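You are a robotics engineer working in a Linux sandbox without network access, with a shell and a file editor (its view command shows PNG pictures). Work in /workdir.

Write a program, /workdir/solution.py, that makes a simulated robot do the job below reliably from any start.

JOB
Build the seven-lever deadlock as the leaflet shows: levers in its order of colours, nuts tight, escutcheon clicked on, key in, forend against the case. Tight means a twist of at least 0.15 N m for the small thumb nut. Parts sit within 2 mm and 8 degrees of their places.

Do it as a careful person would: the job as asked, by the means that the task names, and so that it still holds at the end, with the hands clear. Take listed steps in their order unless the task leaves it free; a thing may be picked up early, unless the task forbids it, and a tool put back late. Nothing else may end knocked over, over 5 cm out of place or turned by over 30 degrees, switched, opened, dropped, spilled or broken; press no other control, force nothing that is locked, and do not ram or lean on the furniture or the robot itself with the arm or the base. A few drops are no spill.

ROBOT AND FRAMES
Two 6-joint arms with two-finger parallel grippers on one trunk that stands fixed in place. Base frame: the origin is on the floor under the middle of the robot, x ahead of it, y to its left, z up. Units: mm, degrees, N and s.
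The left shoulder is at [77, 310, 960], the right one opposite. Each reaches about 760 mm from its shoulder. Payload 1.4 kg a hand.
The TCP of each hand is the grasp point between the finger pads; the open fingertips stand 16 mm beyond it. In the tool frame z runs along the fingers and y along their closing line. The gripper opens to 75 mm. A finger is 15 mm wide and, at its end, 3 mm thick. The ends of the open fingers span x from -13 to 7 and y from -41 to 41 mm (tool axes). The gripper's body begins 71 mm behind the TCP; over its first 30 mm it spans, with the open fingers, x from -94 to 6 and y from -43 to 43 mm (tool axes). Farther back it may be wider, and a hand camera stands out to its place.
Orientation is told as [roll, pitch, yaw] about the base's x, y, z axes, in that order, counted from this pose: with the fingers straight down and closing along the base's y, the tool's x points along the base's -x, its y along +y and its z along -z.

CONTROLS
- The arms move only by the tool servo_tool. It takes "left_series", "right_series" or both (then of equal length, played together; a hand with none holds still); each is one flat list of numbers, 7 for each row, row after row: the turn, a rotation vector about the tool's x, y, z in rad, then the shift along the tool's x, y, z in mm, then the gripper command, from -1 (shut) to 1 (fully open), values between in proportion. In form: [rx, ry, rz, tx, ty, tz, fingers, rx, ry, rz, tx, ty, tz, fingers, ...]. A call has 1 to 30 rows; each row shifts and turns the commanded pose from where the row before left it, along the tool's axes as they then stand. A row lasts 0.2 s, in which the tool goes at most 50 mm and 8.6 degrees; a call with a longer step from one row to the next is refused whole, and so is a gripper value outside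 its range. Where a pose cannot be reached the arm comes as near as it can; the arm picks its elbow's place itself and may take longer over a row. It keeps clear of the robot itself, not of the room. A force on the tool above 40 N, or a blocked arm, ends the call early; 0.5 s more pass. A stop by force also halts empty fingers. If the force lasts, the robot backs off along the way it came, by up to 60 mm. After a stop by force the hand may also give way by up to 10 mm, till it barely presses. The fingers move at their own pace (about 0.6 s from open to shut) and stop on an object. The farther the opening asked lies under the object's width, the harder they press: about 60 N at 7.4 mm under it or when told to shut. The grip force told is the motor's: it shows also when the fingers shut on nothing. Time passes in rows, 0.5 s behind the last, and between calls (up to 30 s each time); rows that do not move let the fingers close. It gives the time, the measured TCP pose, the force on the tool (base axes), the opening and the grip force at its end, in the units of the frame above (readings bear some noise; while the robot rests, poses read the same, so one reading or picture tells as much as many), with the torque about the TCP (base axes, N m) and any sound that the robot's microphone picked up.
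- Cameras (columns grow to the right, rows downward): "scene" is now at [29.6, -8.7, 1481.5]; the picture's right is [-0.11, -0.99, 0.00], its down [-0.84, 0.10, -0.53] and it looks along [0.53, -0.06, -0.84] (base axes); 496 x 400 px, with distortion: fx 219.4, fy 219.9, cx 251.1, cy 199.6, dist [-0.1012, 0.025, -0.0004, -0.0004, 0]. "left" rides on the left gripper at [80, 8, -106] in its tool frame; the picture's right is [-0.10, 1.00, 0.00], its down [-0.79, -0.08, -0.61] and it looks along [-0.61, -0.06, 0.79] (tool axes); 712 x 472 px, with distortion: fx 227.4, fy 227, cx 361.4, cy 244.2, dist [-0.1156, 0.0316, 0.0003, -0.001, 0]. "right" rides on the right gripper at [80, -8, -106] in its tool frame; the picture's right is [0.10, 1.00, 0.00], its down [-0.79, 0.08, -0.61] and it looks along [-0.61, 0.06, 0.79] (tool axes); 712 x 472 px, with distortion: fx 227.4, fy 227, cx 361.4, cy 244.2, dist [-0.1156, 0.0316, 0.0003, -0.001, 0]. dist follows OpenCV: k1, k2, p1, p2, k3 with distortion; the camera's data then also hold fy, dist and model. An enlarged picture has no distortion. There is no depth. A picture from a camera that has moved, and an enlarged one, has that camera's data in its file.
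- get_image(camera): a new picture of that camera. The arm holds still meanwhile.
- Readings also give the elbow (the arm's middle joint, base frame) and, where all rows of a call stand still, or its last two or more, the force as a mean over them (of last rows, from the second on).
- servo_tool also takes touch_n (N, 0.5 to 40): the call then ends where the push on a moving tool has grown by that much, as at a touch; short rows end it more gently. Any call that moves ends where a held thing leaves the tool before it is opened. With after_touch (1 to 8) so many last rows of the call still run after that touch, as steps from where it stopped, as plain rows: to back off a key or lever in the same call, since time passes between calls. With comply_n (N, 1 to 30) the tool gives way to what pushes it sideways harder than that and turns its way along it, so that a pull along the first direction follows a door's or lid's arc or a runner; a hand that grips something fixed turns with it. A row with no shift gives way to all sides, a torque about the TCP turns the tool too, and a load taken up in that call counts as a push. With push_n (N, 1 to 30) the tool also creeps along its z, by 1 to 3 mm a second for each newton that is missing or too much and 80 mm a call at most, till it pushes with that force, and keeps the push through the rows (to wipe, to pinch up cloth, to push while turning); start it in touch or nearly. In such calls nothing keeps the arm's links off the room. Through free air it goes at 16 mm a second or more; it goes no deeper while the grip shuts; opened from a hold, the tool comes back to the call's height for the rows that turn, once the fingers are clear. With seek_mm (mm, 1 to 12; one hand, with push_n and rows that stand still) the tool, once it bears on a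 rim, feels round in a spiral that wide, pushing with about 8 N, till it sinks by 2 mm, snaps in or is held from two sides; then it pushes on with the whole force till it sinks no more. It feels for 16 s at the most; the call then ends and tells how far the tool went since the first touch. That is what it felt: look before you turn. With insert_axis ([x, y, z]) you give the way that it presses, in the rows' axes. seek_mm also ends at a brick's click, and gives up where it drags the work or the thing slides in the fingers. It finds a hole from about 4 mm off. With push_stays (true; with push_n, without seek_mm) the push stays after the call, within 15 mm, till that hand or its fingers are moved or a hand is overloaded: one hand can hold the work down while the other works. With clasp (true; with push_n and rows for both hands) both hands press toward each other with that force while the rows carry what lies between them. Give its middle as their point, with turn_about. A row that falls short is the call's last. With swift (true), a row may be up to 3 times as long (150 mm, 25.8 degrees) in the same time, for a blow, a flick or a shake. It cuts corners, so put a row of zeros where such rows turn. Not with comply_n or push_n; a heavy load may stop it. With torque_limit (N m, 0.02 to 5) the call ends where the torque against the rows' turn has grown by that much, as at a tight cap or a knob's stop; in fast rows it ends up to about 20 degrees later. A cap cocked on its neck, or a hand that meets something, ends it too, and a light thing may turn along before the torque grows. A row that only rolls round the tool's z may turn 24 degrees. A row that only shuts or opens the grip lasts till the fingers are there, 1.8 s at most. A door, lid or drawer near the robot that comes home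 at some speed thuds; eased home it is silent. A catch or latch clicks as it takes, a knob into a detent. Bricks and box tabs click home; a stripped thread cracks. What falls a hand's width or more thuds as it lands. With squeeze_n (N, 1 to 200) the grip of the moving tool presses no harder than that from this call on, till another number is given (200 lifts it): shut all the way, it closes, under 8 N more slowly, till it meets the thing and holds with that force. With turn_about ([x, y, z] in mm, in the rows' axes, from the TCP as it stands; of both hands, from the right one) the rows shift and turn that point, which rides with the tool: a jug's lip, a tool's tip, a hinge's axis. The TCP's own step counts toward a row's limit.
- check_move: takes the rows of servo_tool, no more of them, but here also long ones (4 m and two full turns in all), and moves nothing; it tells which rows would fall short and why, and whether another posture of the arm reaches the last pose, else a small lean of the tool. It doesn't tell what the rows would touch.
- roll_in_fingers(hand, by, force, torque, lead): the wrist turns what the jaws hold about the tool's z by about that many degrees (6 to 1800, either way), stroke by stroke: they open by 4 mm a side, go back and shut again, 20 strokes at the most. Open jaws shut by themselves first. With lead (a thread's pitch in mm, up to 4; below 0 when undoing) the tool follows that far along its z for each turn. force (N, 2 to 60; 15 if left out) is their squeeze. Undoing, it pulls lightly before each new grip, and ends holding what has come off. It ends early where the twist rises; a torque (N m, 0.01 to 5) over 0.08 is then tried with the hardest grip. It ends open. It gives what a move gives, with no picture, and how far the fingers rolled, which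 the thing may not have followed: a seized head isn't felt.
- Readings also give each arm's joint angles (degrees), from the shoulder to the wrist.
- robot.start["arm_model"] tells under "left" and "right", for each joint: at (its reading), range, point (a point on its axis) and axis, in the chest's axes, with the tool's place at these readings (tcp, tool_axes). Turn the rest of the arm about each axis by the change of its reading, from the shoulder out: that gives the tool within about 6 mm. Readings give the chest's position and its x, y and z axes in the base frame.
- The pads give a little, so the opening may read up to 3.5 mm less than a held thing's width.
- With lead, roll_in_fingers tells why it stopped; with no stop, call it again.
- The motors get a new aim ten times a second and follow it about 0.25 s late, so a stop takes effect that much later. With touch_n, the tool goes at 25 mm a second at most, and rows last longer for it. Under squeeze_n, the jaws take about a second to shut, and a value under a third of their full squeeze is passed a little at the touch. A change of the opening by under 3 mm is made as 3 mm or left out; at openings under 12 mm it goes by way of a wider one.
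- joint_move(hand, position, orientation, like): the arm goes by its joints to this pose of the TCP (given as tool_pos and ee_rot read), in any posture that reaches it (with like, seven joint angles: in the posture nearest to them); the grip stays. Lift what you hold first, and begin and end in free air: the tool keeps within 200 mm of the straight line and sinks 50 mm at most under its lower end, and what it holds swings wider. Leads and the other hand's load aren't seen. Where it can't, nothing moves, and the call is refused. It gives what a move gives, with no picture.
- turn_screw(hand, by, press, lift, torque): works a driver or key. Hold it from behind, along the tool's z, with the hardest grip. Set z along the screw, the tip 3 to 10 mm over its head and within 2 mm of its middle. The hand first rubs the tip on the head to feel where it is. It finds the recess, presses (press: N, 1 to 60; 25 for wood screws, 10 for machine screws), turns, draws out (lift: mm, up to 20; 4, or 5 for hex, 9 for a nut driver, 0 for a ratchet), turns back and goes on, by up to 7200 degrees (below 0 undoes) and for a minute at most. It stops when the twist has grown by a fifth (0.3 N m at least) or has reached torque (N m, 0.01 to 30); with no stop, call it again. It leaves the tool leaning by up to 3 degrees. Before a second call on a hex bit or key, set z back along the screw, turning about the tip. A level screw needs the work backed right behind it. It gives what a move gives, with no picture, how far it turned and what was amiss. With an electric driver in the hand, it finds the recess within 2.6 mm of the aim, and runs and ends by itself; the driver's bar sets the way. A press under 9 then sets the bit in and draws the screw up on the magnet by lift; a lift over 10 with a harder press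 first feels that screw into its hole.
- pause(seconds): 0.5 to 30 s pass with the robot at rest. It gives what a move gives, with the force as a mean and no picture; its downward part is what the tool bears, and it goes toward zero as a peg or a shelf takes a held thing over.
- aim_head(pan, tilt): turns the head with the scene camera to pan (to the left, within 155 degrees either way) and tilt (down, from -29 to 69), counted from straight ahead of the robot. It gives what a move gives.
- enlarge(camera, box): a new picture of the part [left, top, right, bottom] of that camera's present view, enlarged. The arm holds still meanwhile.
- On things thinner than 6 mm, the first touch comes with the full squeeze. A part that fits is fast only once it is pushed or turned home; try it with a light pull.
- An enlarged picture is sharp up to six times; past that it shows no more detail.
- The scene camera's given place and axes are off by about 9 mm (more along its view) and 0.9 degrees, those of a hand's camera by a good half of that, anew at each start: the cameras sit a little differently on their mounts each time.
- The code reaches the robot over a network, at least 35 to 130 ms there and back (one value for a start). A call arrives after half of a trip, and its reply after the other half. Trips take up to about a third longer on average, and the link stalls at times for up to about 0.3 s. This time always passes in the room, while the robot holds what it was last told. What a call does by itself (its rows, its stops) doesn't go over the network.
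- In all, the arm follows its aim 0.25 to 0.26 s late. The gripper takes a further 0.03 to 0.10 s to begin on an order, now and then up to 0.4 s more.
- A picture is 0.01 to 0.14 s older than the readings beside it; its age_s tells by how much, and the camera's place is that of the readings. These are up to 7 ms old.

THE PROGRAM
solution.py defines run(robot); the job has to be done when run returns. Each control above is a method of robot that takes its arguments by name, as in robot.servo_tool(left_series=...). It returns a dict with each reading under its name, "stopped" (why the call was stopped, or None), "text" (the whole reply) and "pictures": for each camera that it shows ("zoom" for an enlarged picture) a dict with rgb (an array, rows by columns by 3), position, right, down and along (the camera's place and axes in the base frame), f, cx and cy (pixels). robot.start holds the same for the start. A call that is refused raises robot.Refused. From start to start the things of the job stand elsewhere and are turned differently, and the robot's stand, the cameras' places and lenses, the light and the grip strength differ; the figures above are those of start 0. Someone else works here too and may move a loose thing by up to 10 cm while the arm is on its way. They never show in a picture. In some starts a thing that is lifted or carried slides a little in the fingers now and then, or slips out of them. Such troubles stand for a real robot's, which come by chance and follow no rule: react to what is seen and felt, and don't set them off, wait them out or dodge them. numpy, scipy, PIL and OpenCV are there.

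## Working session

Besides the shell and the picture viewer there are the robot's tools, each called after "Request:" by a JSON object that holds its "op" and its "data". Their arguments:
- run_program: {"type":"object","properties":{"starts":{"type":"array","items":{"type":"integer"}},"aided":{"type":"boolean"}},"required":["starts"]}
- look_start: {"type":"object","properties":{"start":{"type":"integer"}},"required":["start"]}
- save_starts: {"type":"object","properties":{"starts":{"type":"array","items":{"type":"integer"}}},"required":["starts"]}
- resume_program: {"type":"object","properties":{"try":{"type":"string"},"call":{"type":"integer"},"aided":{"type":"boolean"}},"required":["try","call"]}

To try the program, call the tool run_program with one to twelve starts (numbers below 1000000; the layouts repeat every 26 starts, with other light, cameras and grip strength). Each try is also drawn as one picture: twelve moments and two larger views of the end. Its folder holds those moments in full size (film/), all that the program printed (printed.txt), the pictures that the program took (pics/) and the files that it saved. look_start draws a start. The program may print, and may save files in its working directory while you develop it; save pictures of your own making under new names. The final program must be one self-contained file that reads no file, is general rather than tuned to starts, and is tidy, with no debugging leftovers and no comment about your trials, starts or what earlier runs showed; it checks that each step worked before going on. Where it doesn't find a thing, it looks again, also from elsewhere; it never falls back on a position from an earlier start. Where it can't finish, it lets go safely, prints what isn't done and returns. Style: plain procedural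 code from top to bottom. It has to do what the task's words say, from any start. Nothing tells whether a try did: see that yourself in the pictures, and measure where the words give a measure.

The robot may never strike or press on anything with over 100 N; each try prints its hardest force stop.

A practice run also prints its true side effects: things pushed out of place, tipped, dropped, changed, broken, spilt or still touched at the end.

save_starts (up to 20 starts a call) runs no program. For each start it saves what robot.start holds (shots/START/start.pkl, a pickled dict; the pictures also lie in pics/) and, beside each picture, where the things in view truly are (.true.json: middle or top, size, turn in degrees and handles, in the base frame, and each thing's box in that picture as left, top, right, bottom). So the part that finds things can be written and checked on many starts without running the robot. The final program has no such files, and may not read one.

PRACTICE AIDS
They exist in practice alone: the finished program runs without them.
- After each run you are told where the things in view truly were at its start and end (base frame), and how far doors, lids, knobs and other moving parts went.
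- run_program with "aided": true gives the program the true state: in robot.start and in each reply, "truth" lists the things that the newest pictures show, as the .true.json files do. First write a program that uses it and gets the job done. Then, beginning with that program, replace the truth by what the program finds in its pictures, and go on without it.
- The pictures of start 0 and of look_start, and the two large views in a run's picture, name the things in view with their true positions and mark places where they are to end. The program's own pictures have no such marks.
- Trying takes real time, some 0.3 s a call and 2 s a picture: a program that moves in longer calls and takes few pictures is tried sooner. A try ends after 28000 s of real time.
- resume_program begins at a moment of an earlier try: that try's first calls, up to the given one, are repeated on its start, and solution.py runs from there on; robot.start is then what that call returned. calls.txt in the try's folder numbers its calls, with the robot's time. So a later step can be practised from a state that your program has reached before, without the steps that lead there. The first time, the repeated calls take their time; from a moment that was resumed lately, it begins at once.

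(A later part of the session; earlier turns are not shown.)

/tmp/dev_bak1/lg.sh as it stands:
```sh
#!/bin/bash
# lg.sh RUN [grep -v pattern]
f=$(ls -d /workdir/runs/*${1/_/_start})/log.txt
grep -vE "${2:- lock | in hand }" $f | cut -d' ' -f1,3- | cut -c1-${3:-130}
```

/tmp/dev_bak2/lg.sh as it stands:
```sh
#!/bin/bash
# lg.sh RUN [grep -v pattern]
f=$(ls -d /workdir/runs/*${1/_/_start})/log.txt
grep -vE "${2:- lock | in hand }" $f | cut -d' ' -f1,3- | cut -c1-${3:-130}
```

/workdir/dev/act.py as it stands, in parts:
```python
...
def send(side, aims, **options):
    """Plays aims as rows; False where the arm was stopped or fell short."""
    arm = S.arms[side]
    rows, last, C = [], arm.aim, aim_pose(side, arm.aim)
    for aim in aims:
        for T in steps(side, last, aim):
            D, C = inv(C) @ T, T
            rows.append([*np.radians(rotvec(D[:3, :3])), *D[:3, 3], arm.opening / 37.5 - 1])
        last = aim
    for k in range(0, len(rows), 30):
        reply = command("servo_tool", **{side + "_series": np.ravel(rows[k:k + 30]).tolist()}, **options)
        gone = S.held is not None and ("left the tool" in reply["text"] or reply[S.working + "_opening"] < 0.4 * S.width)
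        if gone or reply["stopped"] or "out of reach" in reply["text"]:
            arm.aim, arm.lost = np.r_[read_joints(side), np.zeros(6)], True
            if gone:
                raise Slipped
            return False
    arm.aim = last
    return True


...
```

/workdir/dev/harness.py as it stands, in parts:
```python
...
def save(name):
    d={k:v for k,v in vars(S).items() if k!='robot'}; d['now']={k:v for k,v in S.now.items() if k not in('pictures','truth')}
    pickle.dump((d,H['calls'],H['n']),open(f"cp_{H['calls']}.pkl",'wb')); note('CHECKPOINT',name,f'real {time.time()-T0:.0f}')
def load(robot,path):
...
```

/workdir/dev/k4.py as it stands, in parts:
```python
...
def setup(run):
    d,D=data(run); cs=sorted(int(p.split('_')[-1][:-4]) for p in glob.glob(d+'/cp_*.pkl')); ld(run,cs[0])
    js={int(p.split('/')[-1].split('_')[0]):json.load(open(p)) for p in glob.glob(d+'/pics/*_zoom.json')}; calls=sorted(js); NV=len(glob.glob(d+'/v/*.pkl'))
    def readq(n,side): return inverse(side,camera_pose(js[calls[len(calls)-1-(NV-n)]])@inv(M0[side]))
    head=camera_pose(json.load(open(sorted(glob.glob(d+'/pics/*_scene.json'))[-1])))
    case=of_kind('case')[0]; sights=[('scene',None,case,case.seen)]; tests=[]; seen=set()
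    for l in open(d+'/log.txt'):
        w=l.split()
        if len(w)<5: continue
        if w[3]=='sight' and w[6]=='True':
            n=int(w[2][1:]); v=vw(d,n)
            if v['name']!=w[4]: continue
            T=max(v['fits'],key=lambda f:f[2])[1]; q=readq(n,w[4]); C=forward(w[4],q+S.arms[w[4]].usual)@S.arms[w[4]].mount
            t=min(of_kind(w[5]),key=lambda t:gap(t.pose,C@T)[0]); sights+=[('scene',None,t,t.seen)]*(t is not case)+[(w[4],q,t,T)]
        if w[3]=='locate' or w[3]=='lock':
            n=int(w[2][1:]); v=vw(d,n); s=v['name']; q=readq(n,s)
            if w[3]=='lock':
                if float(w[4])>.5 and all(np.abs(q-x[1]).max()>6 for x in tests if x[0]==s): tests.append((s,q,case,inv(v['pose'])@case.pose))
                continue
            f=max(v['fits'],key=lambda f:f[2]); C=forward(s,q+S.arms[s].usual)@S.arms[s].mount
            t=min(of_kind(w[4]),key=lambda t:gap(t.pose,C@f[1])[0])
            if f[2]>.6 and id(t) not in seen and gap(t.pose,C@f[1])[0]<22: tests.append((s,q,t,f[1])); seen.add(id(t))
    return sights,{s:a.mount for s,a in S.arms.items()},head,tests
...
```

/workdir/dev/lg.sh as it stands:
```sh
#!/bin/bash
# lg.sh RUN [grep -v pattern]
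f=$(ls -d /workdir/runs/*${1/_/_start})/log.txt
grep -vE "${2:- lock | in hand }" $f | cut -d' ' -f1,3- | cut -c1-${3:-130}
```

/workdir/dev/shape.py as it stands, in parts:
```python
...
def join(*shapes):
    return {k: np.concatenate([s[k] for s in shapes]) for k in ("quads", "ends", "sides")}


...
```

Request:
{"op": "run_program", "data": {"starts": [29,61,69,70,71,78,79,81,82,83,84,85], "aided": true}}

```text
start 29: the program ran to its end; ended at 1766 s after 725 calls; force stops 0; side effects: none; picture: runs/059_start29/film.png
truly, at the start (base frame, mm): deadlock slide middle [252.0, -254.0, 751.0], turned -143.0 degrees; key guide middle [512.0, -21.0, 751.0], turned 20.0 degrees; deadlock lever middle [219.0, 117.0, 759.0], turned 163.0 degrees; deadlock lever middle [459.0, 173.0, 759.0], turned -164.0 degrees; deadlock lever middle [257.0, 226.0, 759.0], turned 162.0 degrees; deadlock lever middle [496.0, 63.0, 759.0], turned -159.0 degrees; deadlock lever middle [200.0, 62.0, 759.0], turned 158.0 degrees; deadlock lever middle [238.0, 171.0, 759.0], turned 162.0 degrees; deadlock lever middle [478.0, 118.0, 759.0], turned -159.0 degrees; deadlock cover middle [270.0, -60.0, 760.0], turned -102.0 degrees; deadlock key middle [517.0, -208.0, 781.0], turned -73.0 degrees; deadlock forend middle [511.0, -364.0, 763.0], turned -69.0 degrees; small thumb nut middle [393.0, -309.0, 745.0], turned 62.0 degrees; small thumb nut middle [256.0, -362.0, 745.0], turned 96.0 degrees; keyhole escutcheon middle [380.0, -225.0, 746.0], turned 31.0 degrees; cover rest middle [270.0, -60.0, 749.0], turned -102.0 degrees
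truly, at the end (base frame, mm): deadlock slide middle [395.0, -19.0, 776.0], turned -90.0 degrees; key guide middle [370.0, -1.0, 776.0], turned -90.0 degrees; deadlock lever middle [395.0, 4.0, 770.0], turned -90.0 degrees; deadlock lever middle [395.0, 4.0, 783.0], turned -90.0 degrees; deadlock lever middle [395.0, 4.0, 775.0], turned -90.0 degrees; deadlock lever middle [395.0, 4.0, 778.0], turned -90.0 degrees; deadlock lever middle [395.0, 4.0, 780.0], turned -90.0 degrees; deadlock lever middle [395.0, 4.0, 773.0], turned -90.0 degrees; deadlock lever middle [395.0, 4.0, 786.0], turned -91.0 degrees; deadlock cover middle [385.0, -5.0, 790.0], turned -90.0 degrees; deadlock key middle [374.0, -1.0, 800.0], turned -89.0 degrees; deadlock forend middle [385.0, -57.0, 774.0], turned -90.0 degrees; small thumb nut middle [369.0, -41.0, 798.0], turned -30.0 degrees; small thumb nut middle [368.0, 34.0, 798.0], turned -51.0 degrees; keyhole escutcheon middle [370.0, -1.0, 794.0], turned -90.0 degrees; latch plate middle [285.0, -661.0, 760.0], turned 3.0 degrees
The deadlock is built.

start 61: the program ran to its end; ended at 1639 s after 664 calls; force stops 0; side effects: none; picture: runs/059_start61/film.png
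truly, at the start (base frame, mm): deadlock slide middle [319.0, -170.0, 751.0], turned -66.0 degrees; key guide middle [523.0, -289.0, 751.0], turned -171.0 degrees; deadlock lever middle [366.0, 157.0, 759.0], turned -153.0 degrees; deadlock lever middle [519.0, 290.0, 759.0], turned 174.0 degrees; deadlock lever middle [318.0, 263.0, 759.0], turned -154.0 degrees; deadlock lever middle [514.0, 174.0, 759.0], turned 179.0 degrees; deadlock lever middle [390.0, 104.0, 759.0], turned -158.0 degrees; deadlock lever middle [342.0, 210.0, 759.0], turned -154.0 degrees; deadlock lever middle [517.0, 232.0, 759.0], turned 179.0 degrees; deadlock cover middle [437.0, -159.0, 760.0], turned -103.0 degrees; deadlock key middle [567.0, -145.0, 781.0], turned -116.0 degrees; deadlock forend middle [528.0, -374.0, 763.0], turned -70.0 degrees; small thumb nut middle [300.0, -310.0, 745.0], turned -30.0 degrees; small thumb nut middle [413.0, -416.0, 745.0], turned 143.0 degrees; keyhole escutcheon middle [601.0, -262.0, 746.0], turned 58.0 degrees; cover rest middle [437.0, -159.0, 749.0], turned -103.0 degrees
truly, at the end (base frame, mm): deadlock slide middle [495.0, -19.0, 776.0], turned -90.0 degrees; key guide middle [470.0, -1.0, 776.0], turned -90.0 degrees; deadlock lever middle [495.0, 4.0, 770.0], turned -91.0 degrees; deadlock lever middle [495.0, 4.0, 783.0], turned -91.0 degrees; deadlock lever middle [496.0, 4.0, 775.0], turned -88.0 degrees; deadlock lever middle [495.0, 4.0, 786.0], turned -90.0 degrees; deadlock lever middle [495.0, 4.0, 780.0], turned -90.0 degrees; deadlock lever middle [496.0, 4.0, 773.0], turned -88.0 degrees; deadlock lever middle [495.0, 4.0, 778.0], turned -90.0 degrees; deadlock cover middle [485.0, -5.0, 790.0], turned -91.0 degrees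; deadlock key middle [474.0, -1.0, 800.0], turned -90.0 degrees; deadlock forend middle [485.0, -57.0, 774.0], turned -90.0 degrees; small thumb nut middle [469.0, -41.0, 798.0], turned -122.0 degrees; small thumb nut middle [468.0, 34.0, 798.0], turned 148.0 degrees; keyhole escutcheon middle [470.0, -1.0, 794.0], turned -91.0 degrees; latch plate middle [385.0, -661.0, 760.0], turned 3.0 degrees
The deadlock is built.

start 69: the program ran to its end; ended at 1529 s after 623 calls; force stops 0; side effects: none; picture: runs/059_start69/film.png
truly, at the start (base frame, mm): deadlock slide middle [279.0, -132.0, 751.0], turned -105.0 degrees; key guide middle [599.0, -339.0, 751.0], turned -63.0 degrees; deadlock lever middle [403.0, 146.0, 759.0], turned 174.0 degrees; deadlock lever middle [520.0, 232.0, 759.0], turned 169.0 degrees; deadlock lever middle [419.0, 261.0, 759.0], turned 173.0 degrees; deadlock lever middle [505.0, 117.0, 759.0], turned 175.0 degrees; deadlock lever middle [395.0, 89.0, 759.0], turned 169.0 degrees; deadlock lever middle [411.0, 204.0, 759.0], turned 173.0 degrees; deadlock lever middle [513.0, 174.0, 759.0], turned 175.0 degrees; deadlock cover middle [457.0, -216.0, 760.0], turned -80.0 degrees; deadlock key middle [575.0, -166.0, 781.0], turned -74.0 degrees; deadlock forend middle [615.0, -417.0, 763.0], turned -53.0 degrees; small thumb nut middle [444.0, -386.0, 745.0], turned -165.0 degrees; small thumb nut middle [514.0, -425.0, 745.0], turned 90.0 degrees; keyhole escutcheon middle [559.0, -251.0, 746.0], turned -86.0 degrees; cover rest middle [457.0, -216.0, 749.0], turned -80.0 degrees
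truly, at the end (base frame, mm): deadlock slide middle [495.0, -69.0, 776.0], turned -90.0 degrees; key guide middle [470.0, -51.0, 776.0], turned -90.0 degrees; deadlock lever middle [496.0, -46.0, 770.0], turned -89.0 degrees; deadlock lever middle [496.0, -46.0, 773.0], turned -89.0 degrees; deadlock lever middle [496.0, -46.0, 775.0], turned -88.0 degrees; deadlock lever middle [495.0, -46.0, 786.0], turned -90.0 degrees; deadlock lever middle [495.0, -46.0, 780.0], turned -90.0 degrees; deadlock lever middle [495.0, -46.0, 783.0], turned -90.0 degrees; deadlock lever middle [496.0, -46.0, 778.0], turned -88.0 degrees; deadlock cover middle [485.0, -55.0, 790.0], turned -90.0 degrees; deadlock key middle [474.0, -52.0, 800.0], turned -90.0 degrees; deadlock forend middle [484.0, -107.0, 774.0], turned -90.0 degrees; small thumb nut middle [469.0, -91.0, 798.0], turned 102.0 degrees; small thumb nut middle [468.0, -16.0, 798.0], turned 173.0 degrees; keyhole escutcheon middle [470.0, -51.0, 794.0], turned -90.0 degrees; latch plate middle [385.0, -711.0, 760.0], turned 3.0 degrees
The deadlock is built.

start 70: the program ran to its end; ended at 1817 s after 728 calls; force stops 0; side effects: none; picture: runs/059_start70/film.png
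truly, at the start (base frame, mm): deadlock slide middle [387.0, -156.0, 751.0], turned 19.0 degrees; key guide middle [491.0, -382.0, 751.0], turned -80.0 degrees; deadlock lever middle [430.0, 162.0, 759.0], turned -177.0 degrees; deadlock lever middle [550.0, 142.0, 759.0], turned -171.0 degrees; deadlock lever middle [427.0, 278.0, 759.0], turned -178.0 degrees; deadlock lever middle [575.0, 28.0, 759.0], turned -166.0 degrees; deadlock lever middle [431.0, 104.0, 759.0], turned 178.0 degrees; deadlock lever middle [428.0, 220.0, 759.0], turned -178.0 degrees; deadlock lever middle [562.0, 85.0, 759.0], turned -166.0 degrees; deadlock cover middle [540.0, -279.0, 760.0], turned -84.0 degrees; deadlock key middle [646.0, -206.0, 781.0], turned -61.0 degrees; deadlock forend middle [668.0, -434.0, 763.0], turned -102.0 degrees; small thumb nut middle [431.0, -382.0, 745.0], turned -173.0 degrees; small thumb nut middle [531.0, -423.0, 745.0], turned -159.0 degrees; keyhole escutcheon middle [690.0, -354.0, 746.0], turned -101.0 degrees; long lever rest middle [429.0, 191.0, 749.0], turned -89.0 degrees
truly, at the end (base frame, mm): deadlock slide middle [545.0, -119.0, 776.0], turned -90.0 degrees; key guide middle [520.0, -101.0, 776.0], turned -90.0 degrees; deadlock lever middle [545.0, -96.0, 770.0], turned -91.0 degrees; deadlock lever middle [546.0, -96.0, 783.0], turned -88.0 degrees; deadlock lever middle [544.0, -96.0, 775.0], turned -92.0 degrees; deadlock lever middle [545.0, -96.0, 778.0], turned -90.0 degrees; deadlock lever middle [545.0, -96.0, 780.0], turned -91.0 degrees; deadlock lever middle [546.0, -96.0, 773.0], turned -88.0 degrees; deadlock lever middle [545.0, -96.0, 786.0], turned -90.0 degrees; deadlock cover middle [535.0, -105.0, 790.0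], turned -90.0 degrees; deadlock key middle [524.0, -101.0, 800.0], turned -90.0 degrees; deadlock forend middle [534.0, -157.0, 774.0], turned -90.0 degrees; small thumb nut middle [518.0, -66.0, 798.0], turned -66.0 degrees; small thumb nut middle [519.0, -141.0, 798.0], turned -128.0 degrees; keyhole escutcheon middle [520.0, -101.0, 794.0], turned -91.0 degrees; long lever rest middle [429.0, 191.0, 749.0], turned -89.0 degrees
The deadlock is built.

start 71: the program ran to its end; ended at 1460 s after 639 calls; force stops 0; side effects: none; picture: runs/059_start71/film.png
truly, at the start (base frame, mm): deadlock slide middle [651.0, -93.0, 751.0], turned -178.0 degrees; key guide middle [405.0, -66.0, 751.0], turned -180.0 degrees; deadlock lever middle [417.0, 167.0, 759.0], turned -157.0 degrees; deadlock lever middle [560.0, 249.0, 759.0], turned -161.0 degrees; deadlock lever middle [375.0, 275.0, 759.0], turned -158.0 degrees; deadlock lever middle [604.0, 141.0, 759.0], turned -156.0 degrees; deadlock lever middle [438.0, 113.0, 759.0], turned -162.0 degrees; deadlock lever middle [396.0, 221.0, 759.0], turned -158.0 degrees; deadlock lever middle [582.0, 195.0, 759.0], turned -156.0 degrees; deadlock cover middle [507.0, -119.0, 760.0], turned -88.0 degrees; deadlock key middle [660.0, -185.0, 781.0], turned -68.0 degrees; deadlock forend middle [723.0, -335.0, 763.0], turned -64.0 degrees; small thumb nut middle [423.0, -221.0, 745.0], turned -51.0 degrees; small thumb nut middle [472.0, -238.0, 745.0], turned -44.0 degrees; keyhole escutcheon middle [584.0, -239.0, 746.0], turned 116.0 degrees; latch plate middle [435.0, -661.0, 760.0], turned 3.0 degrees
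truly, at the end (base frame, mm): deadlock slide middle [545.0, -19.0, 776.0], turned -90.0 degrees; key guide middle [520.0, -1.0, 776.0], turned -90.0 degrees; deadlock lever middle [546.0, 4.0, 770.0], turned -88.0 degrees; deadlock lever middle [546.0, 4.0, 783.0], turned -88.0 degrees; deadlock lever middle [546.0, 4.0, 775.0], turned -89.0 degrees; deadlock lever middle [546.0, 4.0, 778.0], turned -89.0 degrees; deadlock lever middle [545.0, 4.0, 780.0], turned -90.0 degrees; deadlock lever middle [546.0, 4.0, 773.0], turned -88.0 degrees; deadlock lever middle [546.0, 4.0, 786.0], turned -88.0 degrees; deadlock cover middle [534.0, -5.0, 790.0], turned -90.0 degrees; deadlock key middle [523.0, -1.0, 800.0], turned -90.0 degrees; deadlock forend middle [536.0, -57.0, 774.0], turned -90.0 degrees; small thumb nut middle [518.0, 34.0, 798.0], turned -51.0 degrees; small thumb nut middle [519.0, -41.0, 798.0], turned -102.0 degrees; keyhole escutcheon middle [520.0, -1.0, 794.0], turned -91.0 degrees; latch plate middle [435.0, -661.0, 760.0], turned 3.0 degrees
The deadlock is built.

start 78: the program ran to its end; ended at 1836 s after 780 calls; force stops 0; side effects: none; picture: runs/059_start78/film.png
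truly, at the start (base frame, mm): deadlock slide middle [428.0, -296.0, 751.0], turned 108.0 degrees; key guide middle [450.0, -3.0, 751.0], turned -79.0 degrees; deadlock lever middle [428.0, 257.0, 759.0], turned -160.0 degrees; deadlock lever middle [596.0, 258.0, 759.0], turned 164.0 degrees; deadlock lever middle [391.0, 367.0, 759.0], turned -161.0 degrees; deadlock lever middle [571.0, 145.0, 759.0], turned 169.0 degrees; deadlock lever middle [446.0, 202.0, 759.0], turned -165.0 degrees; deadlock lever middle [409.0, 312.0, 759.0], turned -161.0 degrees; deadlock lever middle [583.0, 202.0, 759.0], turned 169.0 degrees; deadlock cover middle [416.0, -130.0, 760.0], turned -98.0 degrees; deadlock key middle [674.0, -136.0, 781.0], turned -68.0 degrees; deadlock forend middle [721.0, -309.0, 763.0], turned -73.0 degrees; small thumb nut middle [556.0, -249.0, 745.0], turned 98.0 degrees; small thumb nut middle [597.0, -337.0, 745.0], turned 122.0 degrees; keyhole escutcheon middle [504.0, -191.0, 746.0], turned 160.0 degrees; long lever rest middle [418.0, 284.0, 749.0], turned -72.0 degrees
truly, at the end (base frame, mm): deadlock slide middle [545.0, -19.0, 776.0], turned -90.0 degrees; key guide middle [520.0, -1.0, 776.0], turned -90.0 degrees; deadlock lever middle [545.0, 4.0, 770.0], turned -91.0 degrees; deadlock lever middle [545.0, 4.0, 783.0], turned -91.0 degrees; deadlock lever middle [546.0, 4.0, 775.0], turned -89.0 degrees; deadlock lever middle [545.0, 4.0, 778.0], turned -90.0 degrees; deadlock lever middle [545.0, 4.0, 780.0], turned -90.0 degrees; deadlock lever middle [545.0, 4.0, 773.0], turned -91.0 degrees; deadlock lever middle [545.0, 4.0, 786.0], turned -90.0 degrees; deadlock cover middle [535.0, -5.0, 790.0], turned -90.0 degrees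; deadlock key middle [524.0, -1.0, 800.0], turned -90.0 degrees; deadlock forend middle [534.0, -57.0, 774.0], turned -90.0 degrees; small thumb nut middle [518.0, 34.0, 798.0], turned 116.0 degrees; small thumb nut middle [519.0, -41.0, 798.0], turned 46.0 degrees; keyhole escutcheon middle [520.0, -1.0, 794.0], turned -90.0 degrees; long lever rest middle [418.0, 284.0, 749.0], turned -72.0 degrees
The deadlock is built.

start 79: the program ran to its end; ended at 1593 s after 655 calls; force stops 0; side effects: none; picture: runs/059_start79/film.png
truly, at the start (base frame, mm): deadlock slide middle [279.0, -35.0, 751.0], turned -115.0 degrees; key guide middle [322.0, -162.0, 751.0], turned -164.0 degrees; deadlock lever middle [257.0, 197.0, 759.0], turned 171.0 degrees; deadlock lever middle [400.0, 341.0, 759.0], turned 164.0 degrees; deadlock lever middle [280.0, 311.0, 759.0], turned 170.0 degrees; deadlock lever middle [373.0, 229.0, 759.0], turned 169.0 degrees; deadlock lever middle [246.0, 140.0, 759.0], turned 166.0 degrees; deadlock lever middle [269.0, 254.0, 759.0], turned 170.0 degrees; deadlock lever middle [386.0, 285.0, 759.0], turned 169.0 degrees; deadlock cover middle [379.0, -76.0, 760.0], turned -109.0 degrees; deadlock key middle [554.0, -136.0, 781.0], turned -64.0 degrees; deadlock forend middle [498.0, -259.0, 763.0], turned -82.0 degrees; small thumb nut middle [328.0, -246.0, 745.0], turned 129.0 degrees; small thumb nut middle [482.0, -407.0, 745.0], turned -75.0 degrees; keyhole escutcheon middle [378.0, -249.0, 746.0], turned -114.0 degrees; long lever rest middle [263.0, 225.0, 749.0], turned -101.0 degrees
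truly, at the end (base frame, mm): deadlock slide middle [395.0, 31.0, 776.0], turned -90.0 degrees; key guide middle [370.0, 49.0, 776.0], turned -90.0 degrees; deadlock lever middle [396.0, 54.0, 770.0], turned -88.0 degrees; deadlock lever middle [396.0, 54.0, 783.0], turned -89.0 degrees; deadlock lever middle [395.0, 54.0, 775.0], turned -90.0 degrees; deadlock lever middle [395.0, 54.0, 786.0], turned -90.0 degrees; deadlock lever middle [394.0, 54.0, 780.0], turned -91.0 degrees; deadlock lever middle [396.0, 54.0, 773.0], turned -88.0 degrees; deadlock lever middle [395.0, 54.0, 778.0], turned -91.0 degrees; deadlock cover middle [385.0, 45.0, 790.0], turned -90.0 degrees; deadlock key middle [374.0, 49.0, 800.0], turned -90.0 degrees; deadlock forend middle [384.0, -7.0, 774.0], turned -90.0 degrees; small thumb nut middle [369.0, 9.0, 798.0], turned 54.0 degrees; small thumb nut middle [368.0, 84.0, 798.0], turned -133.0 degrees; keyhole escutcheon middle [370.0, 49.0, 794.0], turned -90.0 degrees; latch plate middle [285.0, -611.0, 760.0], turned 3.0 degrees
The deadlock is built.

start 81: the program ran to its end; ended at 1859 s after 754 calls; force stops 0; side effects: none; picture: runs/059_start81/film.png
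truly, at the start (base frame, mm): deadlock slide middle [252.0, -254.0, 751.0], turned -143.0 degrees; key guide middle [512.0, -21.0, 751.0], turned 20.0 degrees; deadlock lever middle [219.0, 117.0, 759.0], turned 163.0 degrees; deadlock lever middle [459.0, 173.0, 759.0], turned -164.0 degrees; deadlock lever middle [257.0, 226.0, 759.0], turned 162.0 degrees; deadlock lever middle [496.0, 63.0, 759.0], turned -159.0 degrees; deadlock lever middle [200.0, 62.0, 759.0], turned 158.0 degrees; deadlock lever middle [238.0, 171.0, 759.0], turned 162.0 degrees; deadlock lever middle [478.0, 118.0, 759.0], turned -159.0 degrees; deadlock cover middle [270.0, -60.0, 760.0], turned -102.0 degrees; deadlock key middle [517.0, -208.0, 781.0], turned -73.0 degrees; deadlock forend middle [511.0, -364.0, 763.0], turned -69.0 degrees; small thumb nut middle [393.0, -309.0, 745.0], turned 62.0 degrees; small thumb nut middle [256.0, -362.0, 745.0], turned 96.0 degrees; keyhole escutcheon middle [380.0, -225.0, 746.0], turned 31.0 degrees; long lever rest middle [229.0, 144.0, 749.0], turned -109.0 degrees
truly, at the end (base frame, mm): deadlock slide middle [395.0, -18.0, 776.0], turned -90.0 degrees; key guide middle [370.0, -1.0, 776.0], turned -89.0 degrees; deadlock lever middle [395.0, 4.0, 770.0], turned -90.0 degrees; deadlock lever middle [395.0, 4.0, 783.0], turned -91.0 degrees; deadlock lever middle [395.0, 4.0, 775.0], turned -90.0 degrees; deadlock lever middle [395.0, 4.0, 778.0], turned -90.0 degrees; deadlock lever middle [394.0, 4.0, 780.0], turned -91.0 degrees; deadlock lever middle [395.0, 4.0, 773.0], turned -90.0 degrees; deadlock lever middle [395.0, 4.0, 786.0], turned -91.0 degrees; deadlock cover middle [385.0, -5.0, 790.0], turned -90.0 degrees;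 deadlock key middle [373.0, -1.0, 800.0], turned -89.0 degrees; deadlock forend middle [384.0, -57.0, 774.0], turned -90.0 degrees; small thumb nut middle [369.0, -41.0, 798.0], turned -30.0 degrees; small thumb nut middle [368.0, 34.0, 798.0], turned 0.0 degrees; keyhole escutcheon middle [370.0, -1.0, 794.0], turned -90.0 degrees; latch plate middle [285.0, -661.0, 760.0], turned 3.0 degrees
The deadlock is built.

start 82: the program ran to its end; ended at 1639 s after 654 calls; force stops 0; side effects: none; picture: runs/059_start82/film.png
truly, at the start (base frame, mm): deadlock slide middle [294.0, 26.0, 751.0], turned 102.0 degrees; key guide middle [453.0, -313.0, 751.0], turned 174.0 degrees; deadlock lever middle [365.0, 241.0, 759.0], turned 179.0 degrees; deadlock lever middle [513.0, 305.0, 759.0], turned -177.0 degrees; deadlock lever middle [371.0, 357.0, 759.0], turned 178.0 degrees; deadlock lever middle [526.0, 190.0, 759.0], turned -172.0 degrees; deadlock lever middle [362.0, 183.0, 759.0], turned 174.0 degrees; deadlock lever middle [368.0, 299.0, 759.0], turned 178.0 degrees; deadlock lever middle [520.0, 247.0, 759.0], turned -172.0 degrees; deadlock cover middle [344.0, -174.0, 760.0], turned -121.0 degrees; deadlock key middle [538.0, -81.0, 781.0], turned -104.0 degrees; deadlock forend middle [547.0, -292.0, 763.0], turned -98.0 degrees; small thumb nut middle [262.0, -148.0, 745.0], turned -124.0 degrees; small thumb nut middle [476.0, -383.0, 745.0], turned -64.0 degrees; keyhole escutcheon middle [373.0, -308.0, 746.0], turned -67.0 degrees; long lever rest middle [367.0, 270.0, 749.0], turned -93.0 degrees
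truly, at the end (base frame, mm): deadlock slide middle [445.0, -18.0, 776.0], turned -90.0 degrees; key guide middle [420.0, -1.0, 776.0], turned -90.0 degrees; deadlock lever middle [445.0, 4.0, 770.0], turned -90.0 degrees; deadlock lever middle [445.0, 4.0, 783.0], turned -90.0 degrees; deadlock lever middle [445.0, 4.0, 775.0], turned -90.0 degrees; deadlock lever middle [446.0, 4.0, 778.0], turned -88.0 degrees; deadlock lever middle [445.0, 4.0, 780.0], turned -90.0 degrees; deadlock lever middle [445.0, 4.0, 773.0], turned -90.0 degrees; deadlock lever middle [446.0, 4.0, 786.0], turned -89.0 degrees; deadlock cover middle [435.0, -5.0, 790.0], turned -90.0 degrees; deadlock key middle [424.0, -1.0, 800.0], turned -90.0 degrees; deadlock forend middle [435.0, -57.0, 775.0], turned -90.0 degrees; small thumb nut middle [419.0, -41.0, 798.0], turned 72.0 degrees; small thumb nut middle [418.0, 34.0, 798.0], turned 162.0 degrees; keyhole escutcheon middle [420.0, -1.0, 794.0], turned -90.0 degrees; long lever rest middle [367.0, 270.0, 749.0], turned -93.0 degrees
The deadlock is built.

start 83: the program ran to its end; ended at 1764 s after 728 calls; force stops 0; side effects: none; picture: runs/059_start83/film.png
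truly, at the start (base frame, mm): deadlock slide middle [385.0, -352.0, 751.0], turned 12.0 degrees; key guide middle [311.0, 86.0, 751.0], turned 134.0 degrees; deadlock lever middle [318.0, 354.0, 759.0], turned 166.0 degrees; deadlock lever middle [500.0, 363.0, 759.0], turned 175.0 degrees; deadlock lever middle [350.0, 466.0, 759.0], turned 165.0 degrees; deadlock lever middle [496.0, 247.0, 759.0], turned 180.0 degrees; deadlock lever middle [301.0, 299.0, 759.0], turned 161.0 degrees; deadlock lever middle [334.0, 410.0, 759.0], turned 165.0 degrees; deadlock lever middle [498.0, 305.0, 759.0], turned 180.0 degrees; deadlock cover middle [343.0, -68.0, 760.0], turned -67.0 degrees; deadlock key middle [529.0, -42.0, 781.0], turned -58.0 degrees; deadlock forend middle [668.0, -199.0, 763.0], turned -80.0 degrees; small thumb nut middle [228.0, -173.0, 745.0], turned 20.0 degrees; small thumb nut middle [522.0, -254.0, 745.0], turned -120.0 degrees; keyhole escutcheon middle [401.0, -196.0, 746.0], turned -95.0 degrees; latch plate middle [335.0, -561.0, 760.0], turned 3.0 degrees
truly, at the end (base frame, mm): deadlock slide middle [445.0, 81.0, 776.0], turned -90.0 degrees; key guide middle [420.0, 99.0, 776.0], turned -90.0 degrees; deadlock lever middle [444.0, 104.0, 770.0], turned -91.0 degrees; deadlock lever middle [444.0, 104.0, 783.0], turned -91.0 degrees; deadlock lever middle [444.0, 104.0, 775.0], turned -91.0 degrees; deadlock lever middle [444.0, 104.0, 778.0], turned -91.0 degrees; deadlock lever middle [444.0, 104.0, 780.0], turned -91.0 degrees; deadlock lever middle [444.0, 104.0, 773.0], turned -91.0 degrees; deadlock lever middle [445.0, 104.0, 786.0], turned -91.0 degrees; deadlock cover middle [435.0, 95.0, 790.0], turned -90.0 degrees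; deadlock key middle [424.0, 99.0, 800.0], turned -90.0 degrees; deadlock forend middle [435.0, 43.0, 774.0], turned -90.0 degrees; small thumb nut middle [419.0, 59.0, 798.0], turned 7.0 degrees; small thumb nut middle [418.0, 134.0, 798.0], turned -97.0 degrees; keyhole escutcheon middle [420.0, 99.0, 794.0], turned -91.0 degrees; long lever rest middle [326.0, 382.0, 749.0], turned -106.0 degrees
The deadlock is built.

start 84: the program ran to its end; ended at 1990 s after 810 calls; force stops 0; side effects: none; picture: runs/059_start84/film.png
truly, at the start (base frame, mm): deadlock slide middle [378.0, -59.0, 751.0], turned 177.0 degrees; key guide middle [411.0, -152.0, 751.0], turned 67.0 degrees; deadlock lever middle [444.0, 153.0, 759.0], turned 178.0 degrees; deadlock lever middle [567.0, 252.0, 759.0], turned 179.0 degrees; deadlock lever middle [453.0, 269.0, 759.0], turned 177.0 degrees; deadlock lever middle [571.0, 136.0, 759.0], turned -176.0 degrees; deadlock lever middle [439.0, 96.0, 759.0], turned 173.0 degrees; deadlock lever middle [448.0, 211.0, 759.0], turned 177.0 degrees; deadlock lever middle [569.0, 194.0, 759.0], turned -176.0 degrees; deadlock cover middle [594.0, -179.0, 760.0], turned -104.0 degrees; deadlock key middle [664.0, -290.0, 781.0], turned -76.0 degrees; deadlock forend middle [639.0, -383.0, 763.0], turned -80.0 degrees; small thumb nut middle [436.0, -203.0, 745.0], turned 151.0 degrees; small thumb nut middle [491.0, -416.0, 745.0], turned -94.0 degrees; keyhole escutcheon middle [487.0, -193.0, 746.0], turned -112.0 degrees; latch plate middle [435.0, -711.0, 760.0], turned 3.0 degrees
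truly, at the end (base frame, mm): deadlock slide middle [545.0, -69.0, 776.0], turned -90.0 degrees; key guide middle [520.0, -51.0, 776.0], turned -90.0 degrees; deadlock lever middle [545.0, -46.0, 770.0], turned -90.0 degrees; deadlock lever middle [545.0, -46.0, 783.0], turned -90.0 degrees; deadlock lever middle [545.0, -46.0, 775.0], turned -89.0 degrees; deadlock lever middle [546.0, -46.0, 778.0], turned -88.0 degrees; deadlock lever middle [546.0, -46.0, 780.0], turned -88.0 degrees; deadlock lever middle [546.0, -46.0, 773.0], turned -88.0 degrees; deadlock lever middle [545.0, -46.0, 786.0], turned -90.0 degrees; deadlock cover middle [535.0, -55.0, 790.0], turned -91.0 degrees; deadlock key middle [523.0, -52.0, 800.0], turned -90.0 degrees; deadlock forend middle [535.0, -107.0, 774.0], turned -91.0 degrees; small thumb nut middle [519.0, -91.0, 798.0], turned -102.0 degrees; small thumb nut middle [518.0, -16.0, 798.0], turned -91.0 degrees; keyhole escutcheon middle [520.0, -51.0, 794.0], turned -90.0 degrees; latch plate middle [435.0, -711.0, 760.0], turned 3.0 degrees
The deadlock is built.

start 85: the program ran to its end; ended at 1585 s after 649 calls; force stops 0; side effects: none; picture: runs/059_start85/film.png
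truly, at the start (base frame, mm): deadlock slide middle [266.0, -10.0, 751.0], turned 110.0 degrees; key guide middle [240.0, -375.0, 751.0], turned 112.0 degrees; deadlock lever middle [306.0, 253.0, 759.0], turned -171.0 degrees; deadlock lever middle [414.0, 186.0, 759.0], turned -156.0 degrees; deadlock lever middle [292.0, 368.0, 759.0], turned -172.0 degrees; deadlock lever middle [466.0, 82.0, 759.0], turned -151.0 degrees; deadlock lever middle [314.0, 195.0, 759.0], turned -176.0 degrees; deadlock lever middle [299.0, 310.0, 759.0], turned -172.0 degrees; deadlock lever middle [440.0, 134.0, 759.0], turned -151.0 degrees; deadlock cover middle [452.0, -110.0, 760.0], turned -63.0 degrees; deadlock key middle [474.0, -254.0, 781.0], turned -98.0 degrees; deadlock forend middle [600.0, -300.0, 763.0], turned -114.0 degrees; small thumb nut middle [317.0, -330.0, 745.0], turned -15.0 degrees; small thumb nut middle [390.0, -389.0, 745.0], turned 3.0 degrees; keyhole escutcheon middle [311.0, -185.0, 746.0], turned 106.0 degrees; cover rest middle [452.0, -110.0, 749.0], turned -63.0 degrees
truly, at the end (base frame, mm): deadlock slide middle [395.0, -19.0, 776.0], turned -90.0 degrees; key guide middle [370.0, -1.0, 776.0], turned -90.0 degrees; deadlock lever middle [395.0, 4.0, 770.0], turned -90.0 degrees; deadlock lever middle [395.0, 4.0, 783.0], turned -91.0 degrees; deadlock lever middle [395.0, 4.0, 775.0], turned -90.0 degrees; deadlock lever middle [395.0, 4.0, 778.0], turned -90.0 degrees; deadlock lever middle [395.0, 4.0, 780.0], turned -90.0 degrees; deadlock lever middle [395.0, 4.0, 773.0], turned -90.0 degrees; deadlock lever middle [395.0, 4.0, 786.0], turned -91.0 degrees; deadlock cover middle [385.0, -5.0, 790.0], turned -90.0 degrees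; deadlock key middle [374.0, -1.0, 800.0], turned -89.0 degrees; deadlock forend middle [384.0, -57.0, 774.0], turned -90.0 degrees; small thumb nut middle [369.0, -41.0, 798.0], turned -110.0 degrees; small thumb nut middle [368.0, 34.0, 798.0], turned -58.0 degrees; keyhole escutcheon middle [370.0, -1.0, 794.0], turned -89.0 degrees; long lever rest middle [303.0, 282.0, 749.0], turned -83.0 degrees
The deadlock is built.
```

```bash
cd /workdir/dev; mkdir -p bak59; cp kin.py shape.py parts.py see.py act.py plan.py look.py grasp.py fit.py job.py bak59/; cat > ev.py <<'E'
import sys,glob,re
# ev.py RUN...: notable events only
for run in sys.argv[1:]:
  for r in sorted(glob.glob(f'/workdir/runs/{int(run):03d}_start*')):
    out=[]; kind=None; p=0; nips=[]
    for l in open(r+'/log.txt'):
        w=l.split()
        if len(w)<5 or not w[0].isdigit():
            if 'Error' in l: out.append(l.strip()[:80])
            continue
        k=w[3]
        if k=='plan': kind=w[4][:3]
        elif k=='peck': p+=1
        elif k=='nip': nips.append(w[5].replace('0.','.')+('!' if float(w[6])<17 else ''))
        elif k=='CHECKPOINT':
            if p>5: out.append(f'{kind}:p{p}')
            if len(nips)>2: out.append('nip:'+','.join(nips))
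            p=0; nips=[]
        elif k=='SLIPPED': out.append(f'SLIP:{kind}@{w[0]}')
        elif k=='found': out.append(f'found:{w[5][:3]}@{w[0]}')
        elif k in('nudge','poke'): out.append(f'{k}@{w[0]}')
        elif k=='push' and kind not in('esc','for'): out.append(f'push:{kind}')
        elif k=='!' and 'left the tool' not in l and 'click' not in l: out.append(f'!{w[0]}:'+' '.join(w[5:])[:60])
    print(r[-11:].split('/')[-1],*out)
E
python3 ev.py 57 58 59
```

```text
057_start26 !682:None heard: snap
057_start29
057_start30 !662:None heard: snap esc:p31
057_start31 SLIP:lev@239 found:lev@249 SLIP:lev@279 found:lev@289 !691:None heard: snap esc:p12
057_start33 !574:None heard: snap esc:p8
057_start35 found:sli@95 !648:None heard: snap esc:p8
057_start39 !570:None heard: snap
057_start41 found:nut@392 !578:None heard: snap
057_start43
057_start44 lev:p7 cov:p9 !681:None heard: snap !697:None the left forearm leant on something, up to 7 N !715:None the left forearm leant on something, up to 7 N !723:None the left forearm leant on something, up to 6 N !742:None the left forearm leant on something, up to 4 N !743:None the left forearm leant on something, up to 4 N
057_start45 !628:None heard: snap esc:p16
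057_start80 SLIP:lev@208 found:lev@218 !661:None heard: snap
058_start26 found:sli@96 !690:None heard: snap
058_start27 gui:p6 !614:None heard: snap esc:p9
058_start29
058_start32 !643:None heard: snap esc:p6
058_start38 gui:p6 !601:None heard: snap esc:p7
058_start40 !656:None heard: snap esc:p23
058_start43 found:esc@535 !569:None heard: snap
058_start52 nut:p6 nip:.20,.03!,.19 !699:None heard: snap
058_start55 !676:None heard: snap esc:p18
058_start56 !548:None heard: snap
058_start61 SLIP:lev@128 found:lev@138 nip:.34,.07!,.45
058_start67 !665:None heard: snap esc:p30
059_start29 found:nut@396 !659:None heard: snap
059_start61 !598:None heard: snap
059_start69 !557:None heard: snap
059_start70 !655:None heard: snap
059_start71 !569:None heard: snap
059_start78 found:esc@658 !700:None heard: snap esc:p6
059_start79 !589:None heard: snap esc:p6
059_start81 gui:p11 found:sli@108 lev:p9 !689:None heard: snap
059_start82 found:nut@409 !581:None heard: snap esc:p7
059_start83 !661:None heard: snap esc:p16
059_start84 SLIP:lev@251 found:lev@261 found:lev@301 SLIP:esc@678 found:esc@688 !730:None heard: snap esc:p6
059_start85 !584:None heard: snap
```

```bash
cd /workdir/dev; for r in ../runs/059_* ../runs/058_start{26,52,43,56}; do echo -n "${r: -2}: "; grep -E ' (nip|height) ' $r/log.txt | awk '{ if($4=="nip"){ if(last!="") printf "| %s -> ", last; last=""; printf "lag %s tw %s %s%s; ", $5,$6,$8,$9 } else last=$6 $7 }' | sed 's/\.00//g'; echo; done; ./lg.sh 59_81 | sed -n 11,32p
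```

```text
29: | (-26) -> lag 2.29 tw 0.27 (-48); lag 1.98 tw 0.26 (-52); | (-4-52) -> lag 2.39 tw 0.26 (-28-52); lag 2.60 tw 0.44 (-30-51); 
61: | (170) -> lag 1.71 tw 0.27 (149); lag 1.09 tw 0.23 (148); | (-96148) -> lag 1.78 tw 0.21 (-121148); lag 1.96 tw 0.16 (-122148); 
69: | (-162) -> lag 2.29 tw 0.37 (174); lag 2.54 tw 0.40 (173); | (128173) -> lag 1.51 tw 0.18 (103173); lag 1.91 tw 0.23 (102173); 
70: | (-44) -> lag 2.36 tw 0.44 (-65); lag 2.31 tw 0.31 (-66); | (-66-110) -> lag 1.63 tw 0.34 (-66-125); lag 2.38 tw 0.29 (-66-128); 
71: | (-34) -> lag 2.71 tw 0.39 (-50); lag 2.81 tw 0.34 (-51); | (-51-53) -> lag 1.90 tw 0.24 (-51-60); lag 1.42 tw 0.21 (-51-102); 
78: | (143) -> lag 2.68 tw 0.57 (117); lag 2.77 tw 0.58 (116); | (11695) -> lag 2.21 tw 0.26 (11688); lag 1.52 tw 0.05 (11646); 
79: | (-108) -> lag 2.29 tw 0.37 (-128); lag 1.79 tw 0.32 (-133); | (80-133) -> lag 3.39 tw 0.36 (55-133); lag 3.02 tw 0.36 (54-133); 
81: | (25) -> lag 2.50 tw 0.22 (1); lag 2.60 tw 0.26 (0); | (-50) -> lag 2.49 tw 0.42 (-290); lag 2.60 tw 0.27 (-300); 
82: | (-174) -> lag 1.33 tw 0.21 (166); lag 1.86 tw 0.34 (162); | (97162) -> lag 2.88 tw 0.20 (76162); lag 2.39 tw 0.28 (72162); 
83: | (-74) -> lag 1.99 tw 0.35 (-96); lag 2.30 tw 0.30 (-97); | (32-97) -> lag 2.09 tw 0.23 (11-97); lag 2.47 tw 0.24 (7-97); 
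84: | (-67) -> lag 2.13 tw 0.44 (-90); lag 2.20 tw 0.49 (-91); | (-75-91) -> lag 1.50 tw 0.17 (-101-91); lag 2.22 tw 0.23 (-103-91); 
85: | (-30) -> lag 2.55 tw 0.42 (-55); lag 2.60 tw 0.40 (-58); | (-81-58) -> lag 3.30 tw 0.52 (-107-58); lag 3.10 tw 0.41 (-110-58); 
26: | (-151) -> lag 2.34 tw 0.25 (-171); lag 2.43 tw 0.32 (-175); | (107-175) -> lag 1.85 tw 0.23 (105-175); lag 1.80 tw 0.21 (104-175); 
52: | (146) -> lag 2.61 tw 0.37 (119); lag 2.57 tw 0.44 (118); | (118153) -> lag 2.03 tw 0.20 (118129); lag 0.19 tw 0.03 (118126); lag 1.54 tw 0.19 (118125); 
43: | (144) -> lag 1.86 tw 0.27 (124); lag 1.39 tw 0.25 (120); | (1204) -> lag 1.99 tw 0.35 (120-17); lag 2.40 tw 0.37 (120-21); 
56: | (170) -> lag 1.83 tw 0.19 (143); lag 1.70 tw 0.29 (142); | (148142) -> lag 2.08 tw 0.36 (125142); lag 2.28 tw 0.31 (122142); 
53 v17 CHECKPOINT ready real 197
53 v17 plan guide right [-0.0 -3.7 28.7|-114.0 114.0 24.2] 2.46 0.00 34 None
55 v18 locate guide (0.83 0.66) [1.8 2.8 0.5|0.1 -0.1 -0.7]
60 v18 at grip [0.6 0.5 1.8|-0.0 0.2 -0.0]
61 v18 gripped 15.10 16
67 v21 peck 0 1.17 [0.2 -1.9 4.2|0.3 -0.4 0.2]
69 v22 peck 1 1.06 [0.6 -2.4 4.1|0.0 0.3 0.7]
71 v23 peck 2 1.50 [-0.3 0.8 4.5|-0.2 0.2 0.4]
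73 v24 peck 3 1.40 [-1.1 -0.4 4.4|-0.1 0.0 0.1]
75 v25 peck 4 1.20 [-0.7 0.7 4.2|0.0 -0.1 0.2]
77 v26 peck 5 1.05 [-0.3 0.9 4.1|0.1 -0.0 0.1]
79 v27 peck 6 0.97 [0.2 0.3 4.0|0.0 0.1 -0.3]
80 v27 watch left 59 (0.19 [280.0 281.9 940.0|53.6 131.2 -19.5])
86 v31 peck 0 0.30 [2.3 -1.4 3.3|-0.4 -0.2 -0.2]
89 v33 peck 1 0.11 [-1.9 1.1 3.1|0.3 0.3 -0.0]
92 v35 peck 2 -0.06 [-0.0 1.0 2.9|0.2 0.3 -0.2]
95 v37 peck 3 -3.24 [-0.2 0.0 -0.2|0.1 0.1 0.2]
95 v37 before release 0 (-0.24 0.28)
96 v37 let go -10.96 0.00 12
100 v38 seated guide 0.83 0.83 [-0.2 -0.2 -0.1|0.3 -0.0 0.3]
100 v38 CHECKPOINT guide real 291
100 v38 plan slide right [-5.5 2.5 27.3|121.0 -121.0 12.7] 0.48 inf 22.90 [420.0 -120.0 740.0|0.0 0.0 0.0]
```

```bash
cd /workdir/dev; for r in 59_71 59_78 58_26; do echo == $r; ./lg.sh $r | grep -E ' (stroke|nip|height|!) ' | tac | sed '/stroke/q' | tac | cut -c1-90 | grep -v snap; done; grep -h -A3 '"small thumb nut"' ../shots/0/pics/000_scene.true.json | head -20
```

```text
== 59_71
414 v113 stroke right 21 [510.2 -47.5 811.7|-129.4 99.3 27.5]
416 v114 height 4.65 (-51.00 -33.00)
422 v115 height 4.57 (-51.00 178.00)
429 v116 height 4.26 (-51.00 29.00)
437 v117 height 3.97 (-51.00 -120.00)
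442 v118 height 3.65 (-51.00 90.00)
447 v119 height 3.29 (-51.00 -60.00)
452 v120 height 3.14 (-51.00 150.00)
457 v121 height 2.96 (-51.00 1.00)
462 v122 height 2.52 (-51.00 -149.00)
467 v123 height 2.12 (-51.00 61.00)
472 v124 height 1.74 (-51.00 -86.00)
477 v125 height 1.37 (-51.00 124.00)
482 v126 height 1.09 (-51.00 -26.00)
487 v127 height 0.73 (-51.00 -174.00)
492 v128 height 0.43 (-51.00 36.00)
497 v129 height 0.29 (-51.00 -32.00)
502 v130 height 0.26 (-51.00 -51.00)
507 v131 height 0.21 (-51.00 -53.00)
517 v132 nip 1.90 0.24 19.50 (-51.00 -60.00)
526 v133 nip 1.42 0.21 19.50 (-51.00 -102.00)
== 59_78
533 v120 stroke right 20 [521.6 -58.5 811.7|-121.9 106.9 25.9]
535 v121 height 4.65 (116.00 112.00)
541 v122 height 4.57 (116.00 -30.00)
547 v123 height 4.41 (116.00 -171.00)
552 v124 height 4.20 (116.00 48.00)
557 v125 height 3.81 (116.00 -96.00)
562 v126 height 3.62 (116.00 123.00)
567 v127 height 3.26 (116.00 -18.00)
572 v128 height 2.99 (116.00 -161.00)
577 v129 height 2.58 (116.00 58.00)
582 v130 height 2.28 (116.00 -82.00)
587 v131 height 2.05 (116.00 136.00)
592 v132 height 1.70 (116.00 -8.00)
597 v133 height 1.24 (116.00 -149.00)
602 v134 height 1.05 (116.00 70.00)
607 v135 height 0.78 (116.00 -72.00)
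612 v136 height 0.24 (116.00 147.00)
617 v137 height 0.20 (116.00 97.00)
622 v138 height 0.08 (116.00 97.00)
624 v138 ! servo_tool stopped in row 20 (right hand): the held thing left the tool; the co
627 v139 height 0.02 (116.00 95.00)
629 v139 ! servo_tool stopped in row 17 (right hand): the held thing left the tool; the co
637 v140 nip 2.21 0.26 19.30 (116.00 88.00)
646 v141 nip 1.52 0.05 19.50 (116.00 46.00)
== 58_26
533 v124 stroke right 19 [518.3 -55.6 811.7|-121.9 106.9 25.9]
535 v125 height 4.71 (128.00 -175.00)
542 v126 height 4.50 (-5.00 -175.00)
548 v127 height 4.32 (-139.00 -175.00)
554 v128 height 4.21 (86.00 -175.00)
559 v129 height 3.95 (-48.00 -175.00)
564 v130 height 3.68 (177.00 -175.00)
569 v131 height 3.12 (42.00 -175.00)
574 v132 height 2.79 (-93.00 -175.00)
579 v133 height 2.50 (132.00 -175.00)
584 v134 height 2.39 (-3.00 -175.00)
589 v135 height 1.89 (-138.00 -175.00)
594 v136 height 1.54 (87.00 -175.00)
599 v137 height 1.29 (-48.00 -175.00)
604 v138 height 0.95 (177.00 -175.00)
609 v139 height 0.68 (42.00 -175.00)
614 v140 height 0.49 (-93.00 -175.00)
619 v141 height 0.23 (133.00 -175.00)
624 v142 height 0.05 (129.00 -175.00)
629 v143 height 0.12 (111.00 -175.00)
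634 v144 height 0.01 (107.00 -175.00)
641 v145 nip 1.85 0.23 19.50 (105.00 -175.00)
649 v146 nip 1.80 0.21 19.70 (104.00 -175.00)
{"time_s": 0.0, "things": [{"name": "deadlock slide", "centre": [428.0, -296.0, 751.0], "size": [107.0, 26.0, 23.0], "yaw": 108.0, "tilt": 0, "foot_top_z": [740.0, 763.0], "box": [303, 202, 330, 217]}, {"name": "key guide", "centre": [450.0, -3.0, 751.0], "size": [16.0, 18.0, 22.0], "yaw": -79.0, "tilt": 0, "foot_top_z": [740.0, 762.0], "box": [239, 206, 244, 214]}, {"name": "deadlock lever", "centre": [428.0, 257.0, 759.0], "size": [62.0, 24.0, 3.0], "yaw": -160.0, "tilt": 0, "foot_top_z": [758.0, 761.0], "box": [169, 213, 178, 228]}, {"name": "deadlock lever", "centre": [596.0, 258.0, 759.0], "size": [62.0, 24.0, 3.0], "yaw": 164.0, "tilt": 0, "foot_top_z": [758.0, 761.0], "box": [172, 178, 180, 191]}, {"name": "deadlock lever", "centre": [391.0, 367.0, 759.0], "size": [62.0, 24.0, 3.0], "yaw": -161.0, "tilt": 0, "foot_top_z": [758.0, 761.0], "box": [139, 224, 148, 240]}, {"name": "deadlock lever", "centre": [571.0, 145.0, 759.0], "size": [62.0, 24.0, 3.0], "yaw": 169.0, "tilt": 0, "foot_top_z": [758.0, 761.0], "box": [199, 181, 207, 193]}, {"name": "deadlock lever", "centre": [446.0, 202.0, 759.0], "size": [62.0, 24.0, 3.0], "yaw": -165.0, "tilt": 0, "foot_top_z": [758.0, 761.0], "box": [184, 208, 193, 223]}, {"name": "deadlock lever", "centre": [409.0, 312.0, 759.0], "size": [62.0, 24.0, 3.0], "yaw": -161.0, "tilt": 0, "foot_top_z": [758.0, 761.0], "box": [154, 219, 163, 234]}, {"name": "deadlock lever", "centre": [583.0, 202.0, 759.0], "size": [62.0, 24.0, 3.0], "yaw": 169.0, "tilt": 0, "foot_top_z": [758.0, 761.0], "box": [185, 180, 194, 192]}, {"name": "deadlock cover", "centre": [416.0, -130.0, 760.0], "size": [100.0, 58.0, 4.0], "yaw":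 -98.0, "tilt": 0, "foot_top_z": [758.0, 762.0], "box": [262, 207, 289, 221]}, {"name": "deadlock key", "centre": [674.0, -136.0, 781.0], "size": [6.0, 26.0, 70.0], "yaw": -68.0, "tilt": 0, "foot_top_z": [746.0, 816.0]}, {"name": "deadlock forend", "centre": [721.0, -309.0, 763.0], "size": [4.0, 88.0, 34.0], "yaw": -73.0, "tilt": 0, "foot_top_z": [746.0, 780.0], "box": [298, 142, 309, 159]}, {"name": "small thumb nut", "centre": [556.0, -249.0, 745.0], "size": [21.0, 21.0, 11.0], "yaw": 98.0, "tilt": 0, "foot_top_z": [740.0, 751.0]}, {"name": "small thumb nut", "centre": [597.0, -337.0, 745.0], "size": [21.0, 21.0, 11.0], "yaw": 122.0, "tilt": 0, "foot_top_z": [740.0, 751.0]}, {"name": "keyhole escutcheon", "centre": [504.0, -191.0, 746.0], "size": [22.0, 27.0, 12.0], "yaw": 160.0, "tilt": 0, "foot_top_z": [740.0, 752.0], "box": [284, 191, 291, 198]}, {"name": "long lever rest", "centre": [418.0, 284.0, 749.0], "size": [236.0, 58.0, 18.0], "yaw": -72.0, "tilt": 0, "foot_top_z": [740.0, 758.0], "box": [134, 208, 199, 245]}]}
```

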